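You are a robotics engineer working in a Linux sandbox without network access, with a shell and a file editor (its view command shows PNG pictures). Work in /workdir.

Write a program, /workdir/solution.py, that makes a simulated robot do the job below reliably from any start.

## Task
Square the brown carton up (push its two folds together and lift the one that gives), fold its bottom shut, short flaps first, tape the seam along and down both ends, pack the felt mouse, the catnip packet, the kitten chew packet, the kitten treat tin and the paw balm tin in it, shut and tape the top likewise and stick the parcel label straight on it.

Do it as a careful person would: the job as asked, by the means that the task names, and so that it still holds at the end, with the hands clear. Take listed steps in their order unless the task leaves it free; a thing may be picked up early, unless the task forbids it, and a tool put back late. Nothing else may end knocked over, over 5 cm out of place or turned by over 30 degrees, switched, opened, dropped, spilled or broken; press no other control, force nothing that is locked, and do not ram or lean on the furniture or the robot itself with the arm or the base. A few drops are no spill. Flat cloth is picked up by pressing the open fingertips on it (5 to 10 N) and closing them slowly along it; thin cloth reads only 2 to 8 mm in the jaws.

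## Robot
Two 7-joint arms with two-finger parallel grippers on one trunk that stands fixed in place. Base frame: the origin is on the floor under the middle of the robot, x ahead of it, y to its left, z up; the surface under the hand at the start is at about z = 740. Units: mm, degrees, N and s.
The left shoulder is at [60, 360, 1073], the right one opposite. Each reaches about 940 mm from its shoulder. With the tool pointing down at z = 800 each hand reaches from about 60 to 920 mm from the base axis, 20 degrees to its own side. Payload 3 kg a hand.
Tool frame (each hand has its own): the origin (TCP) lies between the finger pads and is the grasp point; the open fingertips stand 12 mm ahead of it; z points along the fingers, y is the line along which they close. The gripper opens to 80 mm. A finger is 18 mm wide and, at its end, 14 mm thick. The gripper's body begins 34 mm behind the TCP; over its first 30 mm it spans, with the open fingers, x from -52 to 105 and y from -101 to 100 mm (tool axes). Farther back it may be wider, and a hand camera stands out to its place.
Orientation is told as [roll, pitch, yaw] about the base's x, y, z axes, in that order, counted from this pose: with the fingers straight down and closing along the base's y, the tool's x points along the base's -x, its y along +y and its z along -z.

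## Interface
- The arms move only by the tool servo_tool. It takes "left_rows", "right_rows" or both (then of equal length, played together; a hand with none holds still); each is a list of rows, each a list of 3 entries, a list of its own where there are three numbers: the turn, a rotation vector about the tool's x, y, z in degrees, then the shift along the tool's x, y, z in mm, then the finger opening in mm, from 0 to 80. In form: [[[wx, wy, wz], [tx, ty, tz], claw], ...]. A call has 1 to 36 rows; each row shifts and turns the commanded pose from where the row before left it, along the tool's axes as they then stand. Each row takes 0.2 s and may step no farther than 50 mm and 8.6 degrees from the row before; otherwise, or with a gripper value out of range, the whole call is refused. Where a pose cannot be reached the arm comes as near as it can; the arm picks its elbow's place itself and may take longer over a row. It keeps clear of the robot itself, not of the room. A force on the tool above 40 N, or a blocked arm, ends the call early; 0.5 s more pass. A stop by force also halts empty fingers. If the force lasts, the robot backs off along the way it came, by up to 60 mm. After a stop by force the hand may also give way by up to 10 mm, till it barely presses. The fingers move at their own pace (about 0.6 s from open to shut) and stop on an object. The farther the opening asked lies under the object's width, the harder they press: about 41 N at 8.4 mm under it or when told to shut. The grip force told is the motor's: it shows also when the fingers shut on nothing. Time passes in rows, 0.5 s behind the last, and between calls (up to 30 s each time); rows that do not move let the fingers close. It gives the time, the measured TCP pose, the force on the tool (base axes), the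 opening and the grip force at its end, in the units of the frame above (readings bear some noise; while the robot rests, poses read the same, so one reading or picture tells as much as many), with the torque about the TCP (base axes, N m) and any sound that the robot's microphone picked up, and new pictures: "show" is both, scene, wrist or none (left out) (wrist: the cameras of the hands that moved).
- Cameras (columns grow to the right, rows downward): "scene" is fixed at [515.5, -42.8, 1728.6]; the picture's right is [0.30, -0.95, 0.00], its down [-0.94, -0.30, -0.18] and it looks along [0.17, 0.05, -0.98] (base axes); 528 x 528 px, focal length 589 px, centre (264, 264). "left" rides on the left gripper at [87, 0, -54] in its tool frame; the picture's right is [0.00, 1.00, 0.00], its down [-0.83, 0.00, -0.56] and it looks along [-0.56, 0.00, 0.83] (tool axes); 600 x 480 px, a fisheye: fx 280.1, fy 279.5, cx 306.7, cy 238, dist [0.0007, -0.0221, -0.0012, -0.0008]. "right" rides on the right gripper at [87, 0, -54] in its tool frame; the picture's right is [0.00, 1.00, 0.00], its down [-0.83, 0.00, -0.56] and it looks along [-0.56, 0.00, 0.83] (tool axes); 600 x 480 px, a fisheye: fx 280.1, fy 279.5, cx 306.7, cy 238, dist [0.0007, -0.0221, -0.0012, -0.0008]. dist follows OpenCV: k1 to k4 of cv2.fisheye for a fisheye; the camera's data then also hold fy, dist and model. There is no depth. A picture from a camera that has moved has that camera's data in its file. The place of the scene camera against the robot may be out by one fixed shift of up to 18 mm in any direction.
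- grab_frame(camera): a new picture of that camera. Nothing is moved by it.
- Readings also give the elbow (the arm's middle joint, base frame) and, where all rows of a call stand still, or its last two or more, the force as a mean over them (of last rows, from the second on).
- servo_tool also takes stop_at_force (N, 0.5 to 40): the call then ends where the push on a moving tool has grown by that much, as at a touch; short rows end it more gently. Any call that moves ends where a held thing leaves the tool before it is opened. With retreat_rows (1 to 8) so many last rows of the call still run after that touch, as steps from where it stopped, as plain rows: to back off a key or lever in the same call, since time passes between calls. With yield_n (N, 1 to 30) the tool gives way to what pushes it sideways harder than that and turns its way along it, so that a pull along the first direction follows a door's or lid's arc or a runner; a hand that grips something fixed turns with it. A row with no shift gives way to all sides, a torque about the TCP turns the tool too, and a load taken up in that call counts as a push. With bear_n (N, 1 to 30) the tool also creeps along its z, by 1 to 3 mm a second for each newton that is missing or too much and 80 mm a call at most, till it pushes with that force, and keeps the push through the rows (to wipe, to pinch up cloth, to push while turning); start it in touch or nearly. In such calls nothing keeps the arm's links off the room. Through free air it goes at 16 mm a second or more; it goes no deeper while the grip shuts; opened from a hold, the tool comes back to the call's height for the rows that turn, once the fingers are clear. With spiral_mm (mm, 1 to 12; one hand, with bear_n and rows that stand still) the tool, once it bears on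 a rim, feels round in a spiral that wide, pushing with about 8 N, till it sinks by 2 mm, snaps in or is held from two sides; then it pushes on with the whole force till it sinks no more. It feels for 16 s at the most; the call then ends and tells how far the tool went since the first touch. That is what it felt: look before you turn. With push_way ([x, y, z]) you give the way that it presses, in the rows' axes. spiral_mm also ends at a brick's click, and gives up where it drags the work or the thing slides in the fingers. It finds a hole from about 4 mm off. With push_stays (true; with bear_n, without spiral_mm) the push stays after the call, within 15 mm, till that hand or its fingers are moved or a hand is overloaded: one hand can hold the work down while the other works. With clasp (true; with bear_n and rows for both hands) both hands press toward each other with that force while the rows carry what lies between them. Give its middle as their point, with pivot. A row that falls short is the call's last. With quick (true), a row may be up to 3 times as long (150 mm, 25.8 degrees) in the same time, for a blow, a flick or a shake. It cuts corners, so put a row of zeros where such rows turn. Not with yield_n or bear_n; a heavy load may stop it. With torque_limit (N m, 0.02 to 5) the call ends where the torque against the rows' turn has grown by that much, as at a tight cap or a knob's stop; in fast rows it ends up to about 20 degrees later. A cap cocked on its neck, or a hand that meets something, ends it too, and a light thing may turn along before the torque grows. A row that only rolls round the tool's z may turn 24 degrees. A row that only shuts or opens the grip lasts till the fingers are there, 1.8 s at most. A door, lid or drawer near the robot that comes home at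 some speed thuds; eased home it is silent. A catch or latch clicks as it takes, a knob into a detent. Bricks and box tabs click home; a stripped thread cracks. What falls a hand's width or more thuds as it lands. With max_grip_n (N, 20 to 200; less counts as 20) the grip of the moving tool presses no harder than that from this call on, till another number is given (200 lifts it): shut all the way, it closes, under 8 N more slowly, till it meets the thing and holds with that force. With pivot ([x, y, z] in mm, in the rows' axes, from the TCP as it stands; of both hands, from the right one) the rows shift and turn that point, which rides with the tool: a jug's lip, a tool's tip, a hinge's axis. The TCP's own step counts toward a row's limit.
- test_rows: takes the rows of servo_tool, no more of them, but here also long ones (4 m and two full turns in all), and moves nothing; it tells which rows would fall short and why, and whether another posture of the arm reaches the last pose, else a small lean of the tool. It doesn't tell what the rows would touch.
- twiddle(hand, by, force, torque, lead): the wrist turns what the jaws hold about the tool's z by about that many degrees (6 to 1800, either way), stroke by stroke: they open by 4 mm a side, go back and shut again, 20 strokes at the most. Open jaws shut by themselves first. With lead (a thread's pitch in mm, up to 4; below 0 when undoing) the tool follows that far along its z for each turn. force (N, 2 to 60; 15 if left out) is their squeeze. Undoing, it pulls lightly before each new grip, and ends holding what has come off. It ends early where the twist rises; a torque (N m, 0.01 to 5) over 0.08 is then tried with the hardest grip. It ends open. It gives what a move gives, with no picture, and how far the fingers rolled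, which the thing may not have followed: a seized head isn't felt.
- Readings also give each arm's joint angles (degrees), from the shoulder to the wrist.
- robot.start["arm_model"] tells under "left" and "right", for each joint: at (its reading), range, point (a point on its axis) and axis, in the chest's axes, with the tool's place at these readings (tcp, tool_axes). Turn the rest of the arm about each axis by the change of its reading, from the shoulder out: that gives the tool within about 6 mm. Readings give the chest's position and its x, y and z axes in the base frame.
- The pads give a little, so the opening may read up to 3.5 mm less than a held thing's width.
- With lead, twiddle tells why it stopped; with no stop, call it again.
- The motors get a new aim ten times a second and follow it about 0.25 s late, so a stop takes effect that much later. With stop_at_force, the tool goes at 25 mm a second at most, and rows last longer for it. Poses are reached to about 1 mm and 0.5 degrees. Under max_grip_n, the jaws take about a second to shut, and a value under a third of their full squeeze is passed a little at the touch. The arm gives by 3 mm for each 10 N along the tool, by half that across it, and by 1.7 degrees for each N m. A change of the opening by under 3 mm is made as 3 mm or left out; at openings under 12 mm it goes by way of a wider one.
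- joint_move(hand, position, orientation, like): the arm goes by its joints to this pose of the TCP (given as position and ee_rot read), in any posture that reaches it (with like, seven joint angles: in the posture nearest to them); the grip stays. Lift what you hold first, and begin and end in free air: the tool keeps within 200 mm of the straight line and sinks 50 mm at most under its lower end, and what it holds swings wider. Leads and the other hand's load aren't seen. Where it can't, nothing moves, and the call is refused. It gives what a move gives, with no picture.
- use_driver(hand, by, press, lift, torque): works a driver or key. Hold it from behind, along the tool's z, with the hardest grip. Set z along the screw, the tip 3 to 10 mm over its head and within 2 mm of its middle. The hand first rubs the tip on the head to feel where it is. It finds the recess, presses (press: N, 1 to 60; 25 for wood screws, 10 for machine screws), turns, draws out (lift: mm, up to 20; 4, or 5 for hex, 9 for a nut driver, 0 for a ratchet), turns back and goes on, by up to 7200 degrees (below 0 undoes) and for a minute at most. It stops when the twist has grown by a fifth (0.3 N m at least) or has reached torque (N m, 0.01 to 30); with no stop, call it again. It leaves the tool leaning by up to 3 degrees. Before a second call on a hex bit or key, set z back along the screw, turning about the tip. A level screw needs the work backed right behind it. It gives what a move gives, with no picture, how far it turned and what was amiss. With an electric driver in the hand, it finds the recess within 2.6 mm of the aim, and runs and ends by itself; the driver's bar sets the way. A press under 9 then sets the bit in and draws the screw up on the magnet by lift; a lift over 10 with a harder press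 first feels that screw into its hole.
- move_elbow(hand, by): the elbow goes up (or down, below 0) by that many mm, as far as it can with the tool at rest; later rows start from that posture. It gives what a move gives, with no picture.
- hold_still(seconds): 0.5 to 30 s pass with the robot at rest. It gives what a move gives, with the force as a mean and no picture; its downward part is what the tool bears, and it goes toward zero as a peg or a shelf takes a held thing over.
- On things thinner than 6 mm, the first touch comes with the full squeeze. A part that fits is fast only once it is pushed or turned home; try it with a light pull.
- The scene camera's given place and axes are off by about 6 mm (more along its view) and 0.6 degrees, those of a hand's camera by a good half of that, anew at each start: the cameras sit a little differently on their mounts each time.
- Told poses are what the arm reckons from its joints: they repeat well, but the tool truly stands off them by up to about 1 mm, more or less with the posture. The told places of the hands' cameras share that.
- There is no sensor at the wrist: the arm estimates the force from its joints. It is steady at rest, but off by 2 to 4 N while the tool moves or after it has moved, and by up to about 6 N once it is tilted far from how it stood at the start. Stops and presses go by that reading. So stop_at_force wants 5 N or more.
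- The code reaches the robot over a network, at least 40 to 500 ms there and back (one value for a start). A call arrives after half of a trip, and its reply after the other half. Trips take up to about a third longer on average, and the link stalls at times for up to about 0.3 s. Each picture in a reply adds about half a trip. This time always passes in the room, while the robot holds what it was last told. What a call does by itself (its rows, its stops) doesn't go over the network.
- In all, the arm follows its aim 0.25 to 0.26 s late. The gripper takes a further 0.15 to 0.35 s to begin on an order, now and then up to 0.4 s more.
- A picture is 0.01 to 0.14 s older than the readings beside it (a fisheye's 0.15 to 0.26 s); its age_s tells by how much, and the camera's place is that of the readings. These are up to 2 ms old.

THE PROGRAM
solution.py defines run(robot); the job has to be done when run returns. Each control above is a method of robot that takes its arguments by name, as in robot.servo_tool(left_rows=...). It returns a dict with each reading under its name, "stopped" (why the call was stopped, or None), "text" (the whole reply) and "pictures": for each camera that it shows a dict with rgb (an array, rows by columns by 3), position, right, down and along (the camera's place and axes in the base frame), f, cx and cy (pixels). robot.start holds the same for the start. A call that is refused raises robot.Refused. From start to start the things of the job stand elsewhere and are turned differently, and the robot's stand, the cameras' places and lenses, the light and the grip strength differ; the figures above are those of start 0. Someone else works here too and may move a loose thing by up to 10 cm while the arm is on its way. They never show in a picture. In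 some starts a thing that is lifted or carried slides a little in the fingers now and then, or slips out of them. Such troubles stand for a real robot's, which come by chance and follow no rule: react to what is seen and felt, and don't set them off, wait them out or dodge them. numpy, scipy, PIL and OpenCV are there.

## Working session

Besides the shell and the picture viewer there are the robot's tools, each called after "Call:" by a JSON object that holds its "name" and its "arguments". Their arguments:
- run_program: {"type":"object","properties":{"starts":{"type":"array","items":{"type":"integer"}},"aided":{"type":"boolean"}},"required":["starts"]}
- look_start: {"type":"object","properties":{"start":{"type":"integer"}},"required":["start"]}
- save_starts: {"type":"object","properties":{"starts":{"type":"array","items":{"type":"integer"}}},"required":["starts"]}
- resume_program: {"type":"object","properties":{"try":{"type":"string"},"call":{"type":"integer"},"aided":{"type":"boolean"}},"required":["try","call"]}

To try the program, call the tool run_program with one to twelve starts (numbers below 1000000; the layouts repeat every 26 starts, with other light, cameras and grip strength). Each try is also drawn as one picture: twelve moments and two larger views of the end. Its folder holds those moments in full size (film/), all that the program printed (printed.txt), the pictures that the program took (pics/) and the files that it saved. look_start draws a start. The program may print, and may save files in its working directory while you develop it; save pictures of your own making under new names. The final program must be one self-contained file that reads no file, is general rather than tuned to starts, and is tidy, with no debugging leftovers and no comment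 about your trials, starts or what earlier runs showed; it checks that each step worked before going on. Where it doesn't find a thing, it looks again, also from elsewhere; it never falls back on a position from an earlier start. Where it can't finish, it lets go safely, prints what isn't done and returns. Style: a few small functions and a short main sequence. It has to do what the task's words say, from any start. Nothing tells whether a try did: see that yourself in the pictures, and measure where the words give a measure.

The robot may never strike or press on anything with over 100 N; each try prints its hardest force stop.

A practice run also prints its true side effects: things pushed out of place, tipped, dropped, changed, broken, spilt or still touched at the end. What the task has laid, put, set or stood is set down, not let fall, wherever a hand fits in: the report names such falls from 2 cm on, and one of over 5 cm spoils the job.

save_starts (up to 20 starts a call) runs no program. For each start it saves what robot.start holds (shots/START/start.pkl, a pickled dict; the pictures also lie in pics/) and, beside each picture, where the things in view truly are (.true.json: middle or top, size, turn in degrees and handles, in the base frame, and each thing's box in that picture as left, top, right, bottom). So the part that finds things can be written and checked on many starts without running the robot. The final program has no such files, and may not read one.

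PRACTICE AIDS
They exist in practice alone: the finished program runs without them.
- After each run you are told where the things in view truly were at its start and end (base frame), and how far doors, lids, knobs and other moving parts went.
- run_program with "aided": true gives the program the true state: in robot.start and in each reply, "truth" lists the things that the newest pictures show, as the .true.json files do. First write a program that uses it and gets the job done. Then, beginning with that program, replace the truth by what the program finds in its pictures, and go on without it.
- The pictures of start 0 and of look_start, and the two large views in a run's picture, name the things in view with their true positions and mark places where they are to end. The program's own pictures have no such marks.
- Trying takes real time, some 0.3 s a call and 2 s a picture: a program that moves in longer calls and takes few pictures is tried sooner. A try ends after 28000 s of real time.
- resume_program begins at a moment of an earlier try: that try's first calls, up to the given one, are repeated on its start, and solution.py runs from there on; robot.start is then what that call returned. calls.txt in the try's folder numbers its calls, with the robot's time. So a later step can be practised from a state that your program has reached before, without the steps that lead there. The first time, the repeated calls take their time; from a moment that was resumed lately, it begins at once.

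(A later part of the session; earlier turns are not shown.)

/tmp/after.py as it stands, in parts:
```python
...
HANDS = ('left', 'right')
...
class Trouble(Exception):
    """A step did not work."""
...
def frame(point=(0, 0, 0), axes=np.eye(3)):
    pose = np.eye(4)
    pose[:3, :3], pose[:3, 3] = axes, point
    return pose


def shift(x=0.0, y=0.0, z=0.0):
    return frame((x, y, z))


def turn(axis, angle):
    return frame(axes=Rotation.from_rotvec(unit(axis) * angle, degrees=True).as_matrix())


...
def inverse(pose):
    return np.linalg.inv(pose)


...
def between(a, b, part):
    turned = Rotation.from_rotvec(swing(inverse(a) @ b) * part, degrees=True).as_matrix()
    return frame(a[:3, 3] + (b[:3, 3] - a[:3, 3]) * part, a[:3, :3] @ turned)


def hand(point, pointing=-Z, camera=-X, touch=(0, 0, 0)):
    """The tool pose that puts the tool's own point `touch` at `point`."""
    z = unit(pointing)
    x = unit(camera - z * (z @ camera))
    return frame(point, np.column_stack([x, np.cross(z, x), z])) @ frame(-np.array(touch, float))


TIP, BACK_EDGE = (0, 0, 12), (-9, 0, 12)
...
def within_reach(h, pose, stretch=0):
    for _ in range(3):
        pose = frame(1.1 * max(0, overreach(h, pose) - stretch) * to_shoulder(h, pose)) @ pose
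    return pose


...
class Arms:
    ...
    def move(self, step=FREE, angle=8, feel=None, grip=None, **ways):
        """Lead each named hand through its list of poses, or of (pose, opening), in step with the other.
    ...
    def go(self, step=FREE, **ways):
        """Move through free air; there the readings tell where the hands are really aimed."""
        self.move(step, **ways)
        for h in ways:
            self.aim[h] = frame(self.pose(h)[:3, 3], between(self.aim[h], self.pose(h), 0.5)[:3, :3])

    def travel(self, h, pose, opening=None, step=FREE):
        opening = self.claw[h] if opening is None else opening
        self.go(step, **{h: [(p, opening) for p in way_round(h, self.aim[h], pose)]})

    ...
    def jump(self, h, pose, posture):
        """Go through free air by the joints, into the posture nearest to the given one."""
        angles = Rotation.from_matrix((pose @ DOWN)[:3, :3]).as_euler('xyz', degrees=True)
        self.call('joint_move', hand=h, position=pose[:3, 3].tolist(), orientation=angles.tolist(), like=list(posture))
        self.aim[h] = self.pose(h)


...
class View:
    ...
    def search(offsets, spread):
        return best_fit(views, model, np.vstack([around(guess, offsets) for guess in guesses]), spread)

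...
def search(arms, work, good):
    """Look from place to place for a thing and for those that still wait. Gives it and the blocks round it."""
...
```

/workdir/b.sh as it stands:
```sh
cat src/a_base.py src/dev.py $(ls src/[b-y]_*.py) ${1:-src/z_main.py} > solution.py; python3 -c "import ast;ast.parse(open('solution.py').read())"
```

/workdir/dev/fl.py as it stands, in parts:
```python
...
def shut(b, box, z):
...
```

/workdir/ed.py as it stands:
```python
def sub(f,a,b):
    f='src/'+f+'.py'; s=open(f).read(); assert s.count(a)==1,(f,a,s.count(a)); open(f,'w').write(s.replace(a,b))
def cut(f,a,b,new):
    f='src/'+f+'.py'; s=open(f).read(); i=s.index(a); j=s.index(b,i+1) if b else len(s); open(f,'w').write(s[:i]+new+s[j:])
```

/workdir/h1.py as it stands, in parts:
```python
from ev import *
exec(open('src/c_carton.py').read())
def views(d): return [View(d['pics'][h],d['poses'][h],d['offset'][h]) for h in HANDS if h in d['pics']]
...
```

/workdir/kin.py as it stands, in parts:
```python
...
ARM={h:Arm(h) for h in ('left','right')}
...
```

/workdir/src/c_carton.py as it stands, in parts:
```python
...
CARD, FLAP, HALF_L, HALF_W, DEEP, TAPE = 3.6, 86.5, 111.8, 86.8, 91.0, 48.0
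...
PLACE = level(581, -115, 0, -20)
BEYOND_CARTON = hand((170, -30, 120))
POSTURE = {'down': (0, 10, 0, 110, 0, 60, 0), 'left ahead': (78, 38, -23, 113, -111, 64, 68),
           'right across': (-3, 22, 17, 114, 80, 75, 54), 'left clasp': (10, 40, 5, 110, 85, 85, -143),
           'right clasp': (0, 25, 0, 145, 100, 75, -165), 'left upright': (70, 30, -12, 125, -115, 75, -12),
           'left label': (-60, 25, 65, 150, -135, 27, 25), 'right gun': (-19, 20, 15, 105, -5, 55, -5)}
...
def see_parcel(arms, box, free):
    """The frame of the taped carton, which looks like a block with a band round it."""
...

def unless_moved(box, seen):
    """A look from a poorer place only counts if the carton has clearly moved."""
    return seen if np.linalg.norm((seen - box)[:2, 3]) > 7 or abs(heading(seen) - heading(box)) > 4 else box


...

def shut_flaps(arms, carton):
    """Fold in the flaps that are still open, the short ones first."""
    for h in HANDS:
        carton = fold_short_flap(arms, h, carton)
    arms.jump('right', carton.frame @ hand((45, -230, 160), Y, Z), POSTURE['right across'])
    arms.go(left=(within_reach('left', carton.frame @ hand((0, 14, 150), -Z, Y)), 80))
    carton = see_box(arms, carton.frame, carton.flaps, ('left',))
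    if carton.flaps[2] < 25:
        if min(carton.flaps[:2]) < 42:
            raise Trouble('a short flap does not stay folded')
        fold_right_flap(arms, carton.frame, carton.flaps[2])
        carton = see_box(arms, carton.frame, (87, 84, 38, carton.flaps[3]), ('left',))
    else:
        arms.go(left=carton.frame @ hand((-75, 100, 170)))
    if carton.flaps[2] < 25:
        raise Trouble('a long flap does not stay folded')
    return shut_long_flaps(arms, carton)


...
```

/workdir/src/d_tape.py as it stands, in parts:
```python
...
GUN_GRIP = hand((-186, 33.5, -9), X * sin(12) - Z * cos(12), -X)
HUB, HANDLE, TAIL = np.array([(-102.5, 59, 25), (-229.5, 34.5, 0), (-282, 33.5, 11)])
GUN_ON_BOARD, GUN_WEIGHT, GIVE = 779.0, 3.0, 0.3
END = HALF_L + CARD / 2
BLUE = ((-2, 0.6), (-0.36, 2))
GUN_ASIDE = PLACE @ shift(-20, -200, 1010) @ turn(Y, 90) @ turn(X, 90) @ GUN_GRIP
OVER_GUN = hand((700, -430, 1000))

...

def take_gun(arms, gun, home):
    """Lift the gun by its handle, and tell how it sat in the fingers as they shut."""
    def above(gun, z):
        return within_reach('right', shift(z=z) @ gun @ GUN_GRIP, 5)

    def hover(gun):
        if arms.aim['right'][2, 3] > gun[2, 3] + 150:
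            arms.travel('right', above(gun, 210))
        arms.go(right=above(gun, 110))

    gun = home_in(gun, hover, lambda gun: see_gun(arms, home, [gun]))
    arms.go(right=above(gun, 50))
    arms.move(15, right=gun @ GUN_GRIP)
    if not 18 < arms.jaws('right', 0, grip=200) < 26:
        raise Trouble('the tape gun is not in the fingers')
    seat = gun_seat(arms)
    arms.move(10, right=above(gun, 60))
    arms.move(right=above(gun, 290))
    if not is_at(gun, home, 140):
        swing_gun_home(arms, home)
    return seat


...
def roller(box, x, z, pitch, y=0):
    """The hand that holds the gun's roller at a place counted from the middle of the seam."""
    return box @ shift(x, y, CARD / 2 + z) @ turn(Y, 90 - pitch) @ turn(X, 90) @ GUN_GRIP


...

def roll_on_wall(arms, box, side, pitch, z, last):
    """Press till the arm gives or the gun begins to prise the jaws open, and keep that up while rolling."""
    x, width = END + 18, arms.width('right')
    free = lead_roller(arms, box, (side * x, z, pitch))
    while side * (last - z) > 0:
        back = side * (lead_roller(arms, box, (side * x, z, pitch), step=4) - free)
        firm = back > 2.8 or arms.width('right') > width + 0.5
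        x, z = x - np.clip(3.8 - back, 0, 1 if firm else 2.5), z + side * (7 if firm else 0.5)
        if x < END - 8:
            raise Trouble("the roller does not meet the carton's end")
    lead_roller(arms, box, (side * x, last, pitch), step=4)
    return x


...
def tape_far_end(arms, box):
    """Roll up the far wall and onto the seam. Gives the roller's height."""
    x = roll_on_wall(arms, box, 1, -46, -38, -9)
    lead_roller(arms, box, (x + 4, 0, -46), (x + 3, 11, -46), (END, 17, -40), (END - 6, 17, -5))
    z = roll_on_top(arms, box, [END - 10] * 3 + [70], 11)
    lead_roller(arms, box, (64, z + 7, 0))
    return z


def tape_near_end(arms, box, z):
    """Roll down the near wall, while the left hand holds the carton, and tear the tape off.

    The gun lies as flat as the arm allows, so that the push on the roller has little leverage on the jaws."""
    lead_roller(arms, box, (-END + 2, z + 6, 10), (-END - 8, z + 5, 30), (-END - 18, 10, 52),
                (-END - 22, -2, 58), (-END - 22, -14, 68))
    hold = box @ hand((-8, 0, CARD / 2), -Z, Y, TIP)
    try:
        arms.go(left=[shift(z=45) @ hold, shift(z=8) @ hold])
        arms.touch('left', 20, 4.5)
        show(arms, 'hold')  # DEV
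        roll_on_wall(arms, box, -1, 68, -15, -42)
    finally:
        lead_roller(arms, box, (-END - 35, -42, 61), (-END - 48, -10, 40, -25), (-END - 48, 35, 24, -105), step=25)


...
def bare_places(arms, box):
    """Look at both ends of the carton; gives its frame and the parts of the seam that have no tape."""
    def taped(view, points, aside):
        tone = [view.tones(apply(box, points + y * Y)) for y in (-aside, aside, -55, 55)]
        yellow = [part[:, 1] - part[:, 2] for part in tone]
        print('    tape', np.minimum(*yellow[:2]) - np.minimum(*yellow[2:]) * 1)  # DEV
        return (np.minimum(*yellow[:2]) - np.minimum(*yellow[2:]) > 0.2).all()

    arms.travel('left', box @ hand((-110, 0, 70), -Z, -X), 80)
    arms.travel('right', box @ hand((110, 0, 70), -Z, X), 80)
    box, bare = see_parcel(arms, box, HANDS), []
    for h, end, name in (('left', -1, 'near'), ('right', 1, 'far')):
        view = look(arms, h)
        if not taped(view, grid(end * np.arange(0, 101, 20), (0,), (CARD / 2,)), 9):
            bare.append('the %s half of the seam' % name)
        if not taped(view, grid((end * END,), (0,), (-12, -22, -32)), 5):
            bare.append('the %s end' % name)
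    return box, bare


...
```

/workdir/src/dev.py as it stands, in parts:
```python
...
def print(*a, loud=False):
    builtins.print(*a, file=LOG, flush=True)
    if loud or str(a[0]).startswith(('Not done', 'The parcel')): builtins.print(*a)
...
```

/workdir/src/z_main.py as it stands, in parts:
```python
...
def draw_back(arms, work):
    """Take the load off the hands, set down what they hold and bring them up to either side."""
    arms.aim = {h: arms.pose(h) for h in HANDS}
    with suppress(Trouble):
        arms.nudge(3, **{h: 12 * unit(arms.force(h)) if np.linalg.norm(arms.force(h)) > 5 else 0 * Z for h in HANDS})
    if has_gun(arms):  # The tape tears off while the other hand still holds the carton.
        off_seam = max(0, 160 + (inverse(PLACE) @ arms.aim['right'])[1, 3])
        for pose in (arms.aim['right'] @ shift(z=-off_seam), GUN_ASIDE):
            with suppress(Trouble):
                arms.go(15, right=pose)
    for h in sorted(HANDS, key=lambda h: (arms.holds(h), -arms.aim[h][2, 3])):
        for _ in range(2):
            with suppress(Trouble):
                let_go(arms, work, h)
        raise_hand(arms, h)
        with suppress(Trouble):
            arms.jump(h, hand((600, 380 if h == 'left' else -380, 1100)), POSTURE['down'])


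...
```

```bash
cd /workdir
cat > e1.py <<'E'
from ed import *
sub('d_tape','hand((-8, 0, CARD / 2), -Z, Y, TIP)','hand((-5, 18, CARD / 2), -Z, Y, TIP)')
sub('d_tape','(-END - 35, -42, 61), (-END - 48, -10, 40, -25), (-END - 48, 35, 24, -105)','(-END - 35, -42, 63), (-END - 48, -14, 48, -35), (-END - 48, 35, 26, -125)')
sub('d_tape','''GUN_ASIDE = PLACE @ shift(-20, -200, 1010) @ turn(Y, 90) @ turn(X, 90) @ GUN_GRIP\n''','')
sub('d_tape','''def take_gun(''','''def swing_gun_aside(arms):
    """Take the gun off the seam, wherever it stands, and raise it upright beside the carton."""
    gun, aside = inverse(PLACE) @ arms.aim['right'] @ inverse(GUN_GRIP), shift(-20, -200, 1010) @ NOSE_DOWN
    way = max(0, gun[1, 3] + 150)
    for pose in (frame(gun[:3, 3] + way * (Z / 4 - Y), between(gun, aside, way / 200)[:3, :3]), aside):
        with suppress(Trouble):
            arms.go(15, right=PLACE @ pose @ GUN_GRIP)


def take_gun(''')
sub('d_tape','''HUB, HANDLE, TAIL =''','''NOSE_DOWN = turn(Y, 90) @ turn(X, 90)
HUB, HANDLE, TAIL =''')
sub('d_tape','turn(Y, 90 - pitch) @ turn(X, 90) @ GUN_GRIP','turn(Y, -pitch) @ NOSE_DOWN @ GUN_GRIP')
cut('z_main','''        off_seam = max(0, 160''','''    for h in sorted(HANDS''','''        swing_gun_aside(arms)\n''')
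sub('d_tape','''    arms.travel('left', box @ hand((-110, 0, 70), -Z, -X), 80)
    arms.travel('right', box @ hand((110, 0, 70), -Z, X), 80)
    box, bare = see_parcel(arms, box, HANDS), []
''','''    box, bare = see_both_ends(arms, box), []
''')
sub('c_carton','''def unless_moved(''','''def see_both_ends(arms, box):
    arms.travel('left', box @ hand((-110, 0, 70), -Z, -X), 80)
    arms.travel('right', box @ hand((110, 0, 70), -Z, X), 80)
    return see_parcel(arms, box, HANDS)


def unless_moved(''')
sub('c_carton','''def shut_flaps(arms, carton):''','''def hold_taped_flaps(arms, box):
    """The left hand takes its hold on a seam that the tape of an earlier pass keeps shut."""
    box = see_both_ends(arms, box)
    hold = box @ hand((-82, 0, CARD / 2), touch=TIP)
    arms.travel('right', within_reach('right', box @ BEYOND_CARTON))
    arms.go(left=[(shift(z=z) @ hold, 50) for z in (40, 10)])
    arms.move(2, left=shift(z=-4) @ hold)
    return box


def shut_flaps(arms, carton):''')
sub('c_carton','''    arms.jump('right', carton.frame @ hand((45, -230, 160), Y, Z), POSTURE['right across'])
''','''    if min(carton.flaps[2:]) > 68:
        return hold_taped_flaps(arms, carton.frame)
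    arms.jump('right', carton.frame @ hand((45, -230, 160), Y, Z), POSTURE['right across'])
''')
E
cat ed.py; python3 e1.py; grep -n -A14 "^def draw_back" src/z_main.py; grep -n -A32 "^def locate" src/b_eyes.py
```

```text
def sub(f,a,b):
    f='src/'+f+'.py'; s=open(f).read(); assert s.count(a)==1,(f,a,s.count(a)); open(f,'w').write(s.replace(a,b))
def cut(f,a,b,new):
    f='src/'+f+'.py'; s=open(f).read(); i=s.index(a); j=s.index(b,i+1) if b else len(s); open(f,'w').write(s[:i]+new+s[j:])
33:def draw_back(arms, work):
34-    """Take the load off the hands, set down what they hold and bring them up to either side."""
35-    arms.aim = {h: arms.pose(h) for h in HANDS}
36-    with suppress(Trouble):
37-        arms.nudge(3, **{h: 12 * unit(arms.force(h)) if np.linalg.norm(arms.force(h)) > 5 else 0 * Z for h in HANDS})
38-    if has_gun(arms):  # The tape tears off while the other hand still holds the carton.
39-        swing_gun_aside(arms)
40-    for h in sorted(HANDS, key=lambda h: (arms.holds(h), -arms.aim[h][2, 3])):
41-        for _ in range(2):
42-            with suppress(Trouble):
43-                let_go(arms, work, h)
44-        raise_hand(arms, h)
45-        with suppress(Trouble):
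46-            arms.jump(h, hand((600, 380 if h == 'left' else -380, 1100)), POSTURE['down'])
47-
157:def locate(views, model, guesses, spread, sure, loose=True):
158-    """Fit a model whose first numbers are x, y and yaw. Unless a loose thing surely is near a guess, search afar."""
159-    def search(offsets, spread):
160-        return best_fit(views, model, np.vstack([around(guess, offsets) for guess in guesses]), spread)
161-
162-    found = search(np.vstack([CORNERS[[0, 3, 5, 6]], [0, 0, 0]]) * spread[:3], spread)
163-    if loose and found[1] < sure:
164-        steps = range(-90, 91, 45)
165-        wide = search(grid(steps, steps, (-16, 0, 16)), (20, 20, 7, *spread[3:]))
166-        print('   wide search', found, wide)  # DEV
167-        found = wide if wide[1] > 1.2 * found[1] else found
168-    QUALITY[0] = found[1]  # DEV
169-    return found[0] if found[1] > 0.7 * sure else None
170-
171-
172-def look(arms, h):
173-    return View(arms.call('grab_frame', camera=h)['pictures'][h], arms.pose(h), arms.camera_offset[h])
174-
175-
176-def find(arms, name, finder, free, busy=()):
177-    """What `finder` makes of the hands' views; if it finds nothing, the free hands look again from elsewhere."""
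178-    home = {h: arms.aim[h] for h in free}
179-    for offset in ((0, 0, 0), (-30, 0, 40), (30, 0, 70)):
180-        if any(offset):
181-            arms.go(**{h: frame(offset) @ home[h] for h in free})
182-        found = finder([look(arms, h) for h in free + busy])
183-        report(arms, name, found)  # DEV
184-        if found is not None:
185-            if any(offset):
186-                arms.go(**home)
187-            return found
188-    raise Trouble('the %s cannot be found' % name)
189-
```

```bash
cd /workdir && cat > x_inj.py <<'E'

_lead = lead_roller
PLAN = [(916, 'near'), (916, 'exit'), (832, 'far'), (832, 'top'), (832, 'near')]
def lead_roller(arms, box, *keys, step=5):
    k = keys[-1]
    kind = 'near' if len(keys) == 5 else 'exit' if len(k) == 4 else 'far' if k[1:] == (-9, -46) else 'top' if k[0] == 56 else None
    hit = PLAN and PLAN[0] == (int(box[2, 3]), kind)
    r = _lead(arms, box, *(keys[:2] if hit and kind == 'exit' else keys), step=step)
    if hit:
        raise Trouble('injected %s %s' % PLAN.pop(0))
    return r
E
cat src/z_main.py x_inj.py > t_y.py; sh b.sh t_y.py
```

```text
(no output)
```

Call:
{"name": "run_program", "arguments": {"starts": [1020,1015], "aided": true}}

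```text
start 1020: the program ran to its end; ended at 1736 s after 892 calls; force stops 0; side effects: none; picture: runs/132_start1020/film.png
truly, at the start (base frame, mm): brown carton middle [720.0, 2.0, 742.0], turned -105.0 degrees; felt mouse middle [661.0, 173.0, 762.0], turned 0.0 degrees; brown carton inside top [681.0, 12.0, 828.0], turned -105.0 degrees; catnip packet middle [836.0, 313.0, 766.0], turned -88.0 degrees; kitten chew packet middle [752.0, 315.0, 767.0], turned -93.0 degrees; kitten treat tin middle [836.0, 193.0, 771.0], turned -90.0 degrees; paw balm tin middle [756.0, 215.0, 764.0], turned -90.0 degrees; parcel label middle [583.0, 297.0, 825.0], turned -90.0 degrees; label feeder middle [609.0, 297.0, 787.0], turned -90.0 degrees; brown carton back bottom flap middle [589.0, -139.0, 752.0], turned to 0.0 degrees (shut 90.0, open 0.0); brown carton right bottom flap middle [587.0, -164.0, 745.0], turned to -0.0 degrees (shut 90.0, open 0.0); goods board middle [700.0, 255.0, 745.0], turned -90.0 degrees; brown carton back wall middle [675.0, -162.0, 752.0], turned to 178.0 degrees (shut 90.0, open 0.0); brown carton front bottom flap middle [634.0, 25.0, 742.0], turned to 0.0 degrees (shut 90.0, open 0.0); brown carton right wall middle [668.0, -186.0, 745.0], turned to 2.0 degrees (shut 90.0, open 0.0); brown carton left bottom flap middle [644.0, 49.0, 749.0], turned to 0.0 degrees (shut 90.0, open 0.0)
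truly, at the end (base frame, mm): brown carton middle [647.0, -220.0, 787.0], turned 160.0 degrees; parcel label middle [660.0, -179.0, 835.0], turned -111.0 degrees; label feeder middle [609.0, 297.0, 787.0], turned -90.0 degrees; blue tape gun middle [654.0, -382.0, 779.0], turned 4.0 degrees; brown carton front top flap middle [662.0, -180.0, 833.0], turned to 90.2 degrees (shut 90.0, open 0.0); tape gun board middle [657.0, -382.0, 745.0], turned -89.0 degrees; brown carton left top flap middle [738.0, -163.0, 829.0], turned to 89.9 degrees (shut 90.0, open 0.0); brown carton right top flap middle [611.0, -113.0, 829.0], turned to 89.9 degrees (shut 90.0, open 0.0); goods board middle [700.0, 255.0, 745.0], turned -90.0 degrees; brown carton back top flap middle [686.0, -96.0, 833.0], turned to 90.2 degrees (shut 90.0, open 0.0); brown carton right wall middle [570.0, -99.0, 787.0], turned to 87.7 degrees (shut 90.0, open 0.0); tea towel middle [450.0, 702.0, 882.0], its own corners [[283.0, 815.0, 880.0], [285.0, 811.0, 882.0], [292.0, 812.0, 883.0], [296.0, 812.0, 886.0]], 27% lying open
truly, parts that move: brown carton back bottom flap turns from 90 (shut) to 0 (open) degrees: 0 at the start, -35 to 90.3 on the way, 90 at the end; brown carton right bottom flap turns from 90 (shut) to 0 (open) degrees: -0 at the start, -0 to 90.8 on the way, 89.7 at the end; brown carton back wall turns from 90 (shut) to 0 (open) degrees: 178 at the start, 45 to 178 on the way, 92.3 at the end; brown carton front bottom flap turns from 90 (shut) to 0 (open) degrees: 0 at the start, -1.5 to 90.3 on the way, 90 at the end; brown carton right wall turns from 90 (shut) to 0 (open) degrees: 2 at the start, 2 to 135 on the way, 87.7 at the end; brown carton left bottom flap turns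 from 90 (shut) to 0 (open) degrees: 0 at the start, 0 to 91.1 on the way, 89.7 at the end; brown carton right top flap turns from 90 (shut) to 0 (open) degrees: -0 at the start, -1.5 to 91.6 on the way, 89.9 at the end; brown carton back top flap turns from 90 (shut) to 0 (open) degrees: 0 at the start, -35.4 to 90.3 on the way, 90.2 at the end
FAILED #135 t=283 injected 916 near | lead_roller:1821 < tape_near_end:1189 < tape_seam:1213 < shut_and_tape:1244
FAILED #232 t=462 injected 916 exit | lead_roller:1821 < tape_near_end:1198 < tape_seam:1213 < shut_and_tape:1244
FAILED #585 t=1137 injected 832 far | lead_roller:1821 < roll_on_wall:1154 < tape_far_end:1178 < tape_seam:1204 < shut_and_tape:1244
FAILED #658 t=1273 injected 832 top | lead_roller:1821 < roll_on_top:1136 < tape_seam:1210 < shut_and_tape:1244
FAILED #740 t=1436 injected 832 near | lead_roller:1821 < tape_near_end:1189 < tape_seam:1213 < shut_and_tape:1244
peek labelled [ 674.  -137.5  -20.    -1.9] (array([  1. , -43.8,   0.7]), np.float64(-1.0), 0) l F[-0.2  1.  -1.4] w14.4 r F[ 3.3  0.5 -2. ] w43.9
The parcel is done.

start 1015: the program ran to its end; ended at 1648 s after 888 calls; force stops 0; side effects: none; picture: runs/132_start1015/film.png
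truly, at the start (base frame, mm): brown carton middle [667.0, 25.0, 742.0], turned -110.0 degrees; felt mouse middle [661.0, 223.0, 762.0], turned 0.0 degrees; brown carton inside top [630.0, 39.0, 828.0], turned -110.0 degrees; catnip packet middle [836.0, 363.0, 766.0], turned -88.0 degrees; kitten chew packet middle [752.0, 365.0, 767.0], turned -93.0 degrees; kitten treat tin middle [836.0, 243.0, 771.0], turned -90.0 degrees; paw balm tin middle [756.0, 265.0, 764.0], turned -90.0 degrees; parcel label middle [583.0, 347.0, 825.0], turned -90.0 degrees; brown carton back bottom flap middle [525.0, -103.0, 752.0], turned to 0.0 degrees (shut 90.0, open 0.0); label feeder middle [609.0, 347.0, 787.0], turned -90.0 degrees; brown carton back wall middle [608.0, -134.0, 752.0], turned to 178.0 degrees (shut 90.0, open 0.0); brown carton front bottom flap middle [584.0, 56.0, 742.0], turned to 0.0 degrees (shut 90.0, open 0.0); brown carton left bottom flap middle [596.0, 78.0, 749.0], turned to 0.0 degrees (shut 90.0, open 0.0); goods board middle [700.0, 305.0, 745.0], turned -90.0 degrees; brown carton left wall middle [676.0, 49.0, 749.0], turned to 2.0 degrees (shut 90.0, open 0.0); brown carton back top flap middle [691.0, -165.0, 752.0], turned to 0.0 degrees (shut 90.0, open 0.0)
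truly, at the end (base frame, mm): brown carton middle [642.0, -219.0, 787.0], turned 159.0 degrees; parcel label middle [656.0, -176.0, 835.0], turned -111.0 degrees; label feeder middle [609.0, 347.0, 787.0], turned -90.0 degrees; brown carton front top flap middle [658.0, -179.0, 833.0], turned to 90.2 degrees (shut 90.0, open 0.0); blue tape gun middle [682.0, -362.0, 779.0], turned 5.0 degrees; tape gun board middle [692.0, -360.0, 745.0], turned -88.0 degrees; brown carton left top flap middle [734.0, -163.0, 829.0], turned to 89.9 degrees (shut 90.0, open 0.0); goods board middle [700.0, 305.0, 745.0], turned -90.0 degrees; brown carton right top flap middle [606.0, -111.0, 829.0], turned to 89.9 degrees (shut 90.0, open 0.0); brown carton back top flap middle [682.0, -95.0, 833.0], turned to 90.2 degrees (shut 90.0, open 0.0); brown carton right wall middle [565.0, -97.0, 787.0], turned to 87.7 degrees (shut 90.0, open 0.0)
truly, parts that move: brown carton back bottom flap turns from 90 (shut) to 0 (open) degrees: 0 at the start, -35.6 to 90.3 on the way, 90 at the end; brown carton back wall turns from 90 (shut) to 0 (open) degrees: 178 at the start, 45 to 178 on the way, 92.3 at the end; brown carton front bottom flap turns from 90 (shut) to 0 (open) degrees: 0 at the start, -1.5 to 90.3 on the way, 90 at the end; brown carton left bottom flap turns from 90 (shut) to 0 (open) degrees: 0 at the start, 0 to 91.3 on the way, 89.7 at the end; brown carton left wall turns from 90 (shut) to 0 (open) degrees: 2 at the start, 2 to 135 on the way, 87.7 at the end; brown carton back top flap turns from 90 (shut) to 0 (open) degrees: 0 at the start, -35 to 90.3 on the way, 90.2 at the end; brown carton right top flap turns from 90 (shut) to 0 (open) degrees: -0 at the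 start, -0 to 91.4 on the way, 89.9 at the end; brown carton right wall turns from 90 (shut) to 0 (open) degrees: 2 at the start, 2 to 135 on the way, 87.7 at the end
FAILED #127 t=255 injected 916 near | lead_roller:1821 < tape_near_end:1189 < tape_seam:1213 < shut_and_tape:1244
FAILED #227 t=426 injected 916 exit | lead_roller:1821 < tape_near_end:1198 < tape_seam:1213 < shut_and_tape:1244
FAILED #581 t=1069 injected 832 far | lead_roller:1821 < roll_on_wall:1154 < tape_far_end:1178 < tape_seam:1204 < shut_and_tape:1244
FAILED #659 t=1204 injected 832 top | lead_roller:1821 < roll_on_top:1136 < tape_seam:1210 < shut_and_tape:1244
FAILED #739 t=1362 injected 832 near | lead_roller:1821 < tape_near_end:1189 < tape_seam:1213 < shut_and_tape:1244
peek labelled [ 669.6 -136.7  -21.    -2.5] (array([  1.4, -41.6,   0.7]), np.float64(0.0), 0) l F[-0.2  2.  -0.4] w13.4 r F[ 0.9  0.5 -2.1] w44.0
The parcel is done.
```

```bash
cd /workdir && cp -r src old/src_132; for s in 1020 1015; do echo == $s; cat runs/132_start$s/log.txt | sed 's/np.float64//g' | grep "NOTE\|tight\|STEP.*\(tape\|lay\|label\)\|low elbow" | grep -v "heard: snap" | cut -c1-170; echo; grep "SEE.*carton \[" runs/132_start$s/log.txt | python3 -c "
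import sys,re
o=[]
for l in sys.stdin:
    m=re.search(r'SEE (\d+).*carton \[(.*?)\] q([\d.]+) err \[(.*?)\]',l)
    if not m or 'lying' in l: continue
    f=m[2].split(); e=[float(v) for v in m[4].split()]
    if len(f)==4: o.append('P%s q%s %s'%(m[1],m[3],e[:3]))
    elif max(map(abs,e[:3]))>4 or float(m[3])<.125: o.append('B%s q%s %s'%(m[1],m[3],e[:3]))
print('; '.join(o))"; done
```

```text
== 1020
STEP #59 t=126 shut and tape its bottom
STEP #151 t=314 shut and tape its bottom
   #217 tight right [-12 -20  52 163 157  64 -43] lead_roller
STEP #248 t=493 shut and tape its bottom
   #312 tight right [-12 -19  52 163 156  64 -43] lead_roller
STEP #342 t=669 lay it over
   #480 tight left [ 48  34  -9  84  -7  68 115] travel
   #487 tight left [ 53  49 -15  84   0  53 114] make_room
   #510 tight left [ 55  36 -18  82  -1  68 112] travel
STEP #521 t=1014 shut and tape its top
STEP #601 t=1171 shut and tape its top
STEP #674 t=1306 shut and tape its top
STEP #756 t=1470 shut and tape its top
   #837 tight right [-18 -30  26 167 114  71  16] lead_roller
STEP #851 t=1643 stick the label on
   #857 tight left [ -26   12   30  147 -157   19   67] take_label
   #862 NOTE stopped in row 4 (left hand): the held thing left the tool; the commanded pose is now the measured one

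P23 q0.20 [-0.6, 0.9, 0.3]; P34 q0.20 [-0.4, 0.1, -0.1]; P42 q0.20 [-0.1, -0.3, -0.4]; P43 q0.24 [2.0, 0.8, -1.2]; P94 q0.17 [-0.1, 0.4, 0.2]; P105 q0.22 [0.1, 0.5, -0.3]; P113 q0.23 [0.3, -0.5, -0.6]; P115 q0.25 [0.5, 1.2, -0.9]; P118 q0.24 [0.4, 0.2, -0.9]
== 1015
STEP #53 t=106 shut and tape its bottom
STEP #143 t=285 shut and tape its bottom
   #209 tight right [-13 -20  55 163 159  64 -43] lead_roller
STEP #243 t=456 shut and tape its bottom
   #307 tight right [-14 -21  55 163 159  64 -42] lead_roller
STEP #338 t=622 lay it over
   #475 tight left [ 47  33  -7  84  -8  68 115] travel
   #482 tight left [ 53  48 -14  85  -1  52 114] make_room
   #503 tight left [ 55  34 -17  84  -2  68 111] travel
STEP #518 t=955 shut and tape its top
STEP #597 t=1102 shut and tape its top
STEP #675 t=1236 shut and tape its top
STEP #755 t=1393 shut and tape its top
   #832 tight right [-18 -31  28 167 116  70  17] lead_roller
STEP #846 t=1555 stick the label on
   #850 low elbow [47.2, 671.2, 1171.0]

P23 q0.21 [0.5, 1.0, -0.2]; P34 q0.23 [1.0, 0.2, 0.5]; P42 q0.23 [1.3, 0.7, -0.2]; P43 q0.24 [0.8, -0.6, -0.1]; P96 q0.18 [-0.3, 0.9, 0.4]; P107 q0.25 [0.6, 0.5, 0.1]; P115 q0.27 [0.7, 0.6, -0.4]; P117 q0.29 [1.5, 1.1, -0.4]; P120 q0.27 [0.4, 0.3, 0.6]
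```

```bash
cd /workdir && python3 -c "
from kin import ARM; print(ARM['right'].rng.tolist())"; for s in 1015 1020; do grep "expected\|  68\. *\]" runs/132_start$s/log.txt | sed 's/np.float64//g' | awk '/expected/{print; n=0; next} {n++; if(n==1||/-42/||/rip/) print}' | cut -c1-150 | tail -n +8 | head -16; done
```

```text
[[-164.0, 164.0], [-99.0, 99.0], [-164.0, 164.0], [6.0, 174.0], [-164.0, 164.0], [-33.0, 179.0], [-209.0, 119.0]]
  roller [-111.5  -42.    68. ] [-3.6  1.  -0.9] F [-9.2  3.4  2.8] [-0.23, 1.09, 0.31] w 22.0  [-20  -8  55 160 154  66 -52]
   expected ((676.0), (-140.53274180427354), (-20.799323707051403))
  roller [-135.6  -14.    68. ] [-0.3 -1.5  2. ] F [-1.4  0.7  1.2] [-0.47, 0.76, 0.05] w 22.0  [-14 -21  55 163 159  64 -42]
  roller [-121.6  -17.    68. ] [-1.6  0.5 -1.6] F [-4.3  1.7  0.2] [-0.55, 0.72, -0.02] w 22.0  rip [-17 -17  56 162 157  64 -44]
  roller [-116.8  -18.    68. ] [-3.6 -0.1 -2.3] F [-7.2  3.2  2.6] [-0.54, 1.2, -0.12] w 22.0  rip [-17 -16  55 161 156  64 -44]
  roller [-114.8  -39.    68. ] [-3.1  0.8 -1.7] F [-6.4  3.5  1.3] [-0.3, 0.87, 0.17] w 22.0  rip [-20  -9  56 161 155  66 -50]
  roller [-113.4  -42.    68. ] [-3.2  1.2 -2.1] F [-8.6  3.7  0. ] [-0.11, 1.15, 0.11] w 22.0  [-21  -8  56 160 154  66 -51]
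   expected ((676.0), (-140.07693613285284), (-20.246728943368684))
   expected ((676.0), (-140.20936257859645), (-20.434420154752498))
  roller [-135.6  -14.    68. ] [-0.3 -1.   1. ] F [ 0.4  0.1 -0.1] [-0.32, 0.59, 0.36] w 22.0  [-12   8  46 160 154  70 -67]
   expected ((676.0), (-139.73095234114828), (-21.376802452063405))
  roller [-135.6  -14.    68. ] [ 0.4 -0.   1.3] F [ 0.2  0.2 -1.1] [-0.31, 0.55, 0.41] w 22.0  [-13   9  47 159 156  69 -68]
  roller [-129.1  -15.5   68. ] [-1.3  0.5 -0.8] F [-3.5  2.4  1.2] [-0.52, 0.85, 0.24] w 22.0  rip [-13  11  46 159 154  70 -69]
  roller [-125.7  -23.    68. ] [-4.1  0.4 -1.4] F [-8.1  5.2  2.8] [-0.52, 0.93, 0.22] w 22.0  rip [-13  13  45 158 154  70 -71]
  roller [-125.3  -42.    68. ] [-3.7  0.8 -1.2] F [-7.6  4.7  1.9] [-0.03, 0.89, 0.34] w 22.0  rip [-12  18  43 157 152  72 -75]
  roller [-117.1  -42.    68. ] [-2.  -0.7 -1.6] F [-4.2  3.  -2.5] [0.5, 0.15, 0.04] w 22.8  [-17  -8  53 161 154  67 -52]
   expected ((676.0), (-139.32990363470122), (-19.47727036698172))
  roller [-135.6  -14.    68. ] [ 1.9  0.2 -0.2] F [ 0.6 -0.1 -3.8] [0.22, -0.04, 0.3] w 22.0  [-12 -19  52 163 156  64 -43]
  roller [-124.1  -16.5   68. ] [-2.4  0.2 -0.7] F [-3.9  3.7 -3.1] [0.32, 0.17, 0.05] w 22.0  rip [-14 -17  52 162 155  65 -44]
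  roller [-121.6  -17.5   68. ] [-2.7  0.5 -1.4] F [-4.7  3.3 -3.1] [0.42, 0.28, 0.03] w 22.1  rip [-14 -17  52 162 154  65 -44]
  roller [-118.  -39.   68.] [-2.9 -0.2 -1.2] F [-4.6  4.4 -1.5] [0.32, 0.19, 0.22] w 22.6  rip [-17 -10  53 162 154  66 -50]
  roller [-117.4  -42.    68. ] [-1.9 -0.3 -1.5] F [-1.4  3.4 -3.5] [0.37, 0.28, 0.3] w 22.8  [-17  -9  53 161 153  66 -51]
   expected ((676.0), (-140.94807494312442), (-21.06368667793444))
   expected ((676.0), (-138.21461882778027), (-20.315701101268274))
  roller [-135.6  -14.    68. ] [ 2.4 -0.6  1.8] F [ 3.1  0.8 -5.9] [0.48, -0.25, 0.47] w 22.0  [ -9   8  43 160 154  70 -67]
   expected ((676.0), (-137.8800807052939), (-20.350237612008943))
  roller [-135.6  -14.    68. ] [ 1.4 -1.   1.5] F [ 2.2  1.4 -5.6] [0.47, -0.03, 0.4] w 22.0  [-11   8  45 160 154  70 -67]
  roller [-126.6  -16.    68. ] [-1.9 -0.  -1. ] F [-3.7  3.3 -2.7] [0.42, 0.15, 0.29] w 22.1  rip [-11  10  44 159 153  70 -68]
  roller [-123.8  -23.5   68. ] [-2.8  0.5  0.2] F [-2.9  3.6 -3.1] [0.36, 0.0, 0.37] w 22.2  rip [-11  12  43 158 152  70 -70]
  roller [-122.1  -38.    68. ] [-2.8  0.6 -1. ] F [-2.6  3.1 -3.4] [0.21, 0.28, 0.37] w 22.4  rip [-11  17  41 157 150  71 -72]
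  roller [-120.8  -42.    68. ] [-3.   0.8 -1.5] F [-3.   3.4 -3.3] [0.23, 0.23, 0.25] w 22.8  snap, rip [-11  18  40 157 149  71 -73]
```

```bash
cd /workdir && cat > e1.py <<'E'
from ed import *
sub('d_tape','''def roll_on_wall(arms, box, side, pitch, z, last):
    """Press till the arm gives or the gun begins to prise the jaws open, and keep that up while rolling."""''','''def roll_on_wall(arms, box, side, pitch, z, last, give):
    """Press till the arm gives by so much or the gun begins to prise the jaws open, and keep that up while rolling."""''')
sub('d_tape','firm = back > 2.8 or','firm = back > give - 1 or')
sub('d_tape','np.clip(3.8 - back,','np.clip(give - back,')
sub('d_tape','-46, -38, -9)','-46, -38, -9, give=3.8)')
sub('d_tape','68, -15, -42)','68, -15, -42, give=3.3)')
E
python3 e1.py; sh b.sh; grep "   goal" runs/1[012]*/log.txt | sed 's/np.float64//g' | grep -v "(581" | sed 's/runs.//; s/.log.txt: *goal//' | cut -c1-24 | tr '\n' ' '
```

```text
103_start75 ((578.180922 103_start76 ((575.361844 103_start76 ((547.171065 104_start74 ((538.713832 104_start74 ((538.713832 104_start74 ((538.713832 104_start74 ((538.713832 104_start74 ((538.713832 104_start74 ((538.713832 106_start74 ((538.713832 113_start102 ((552.80922 113_start98 ((578.180922 
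```

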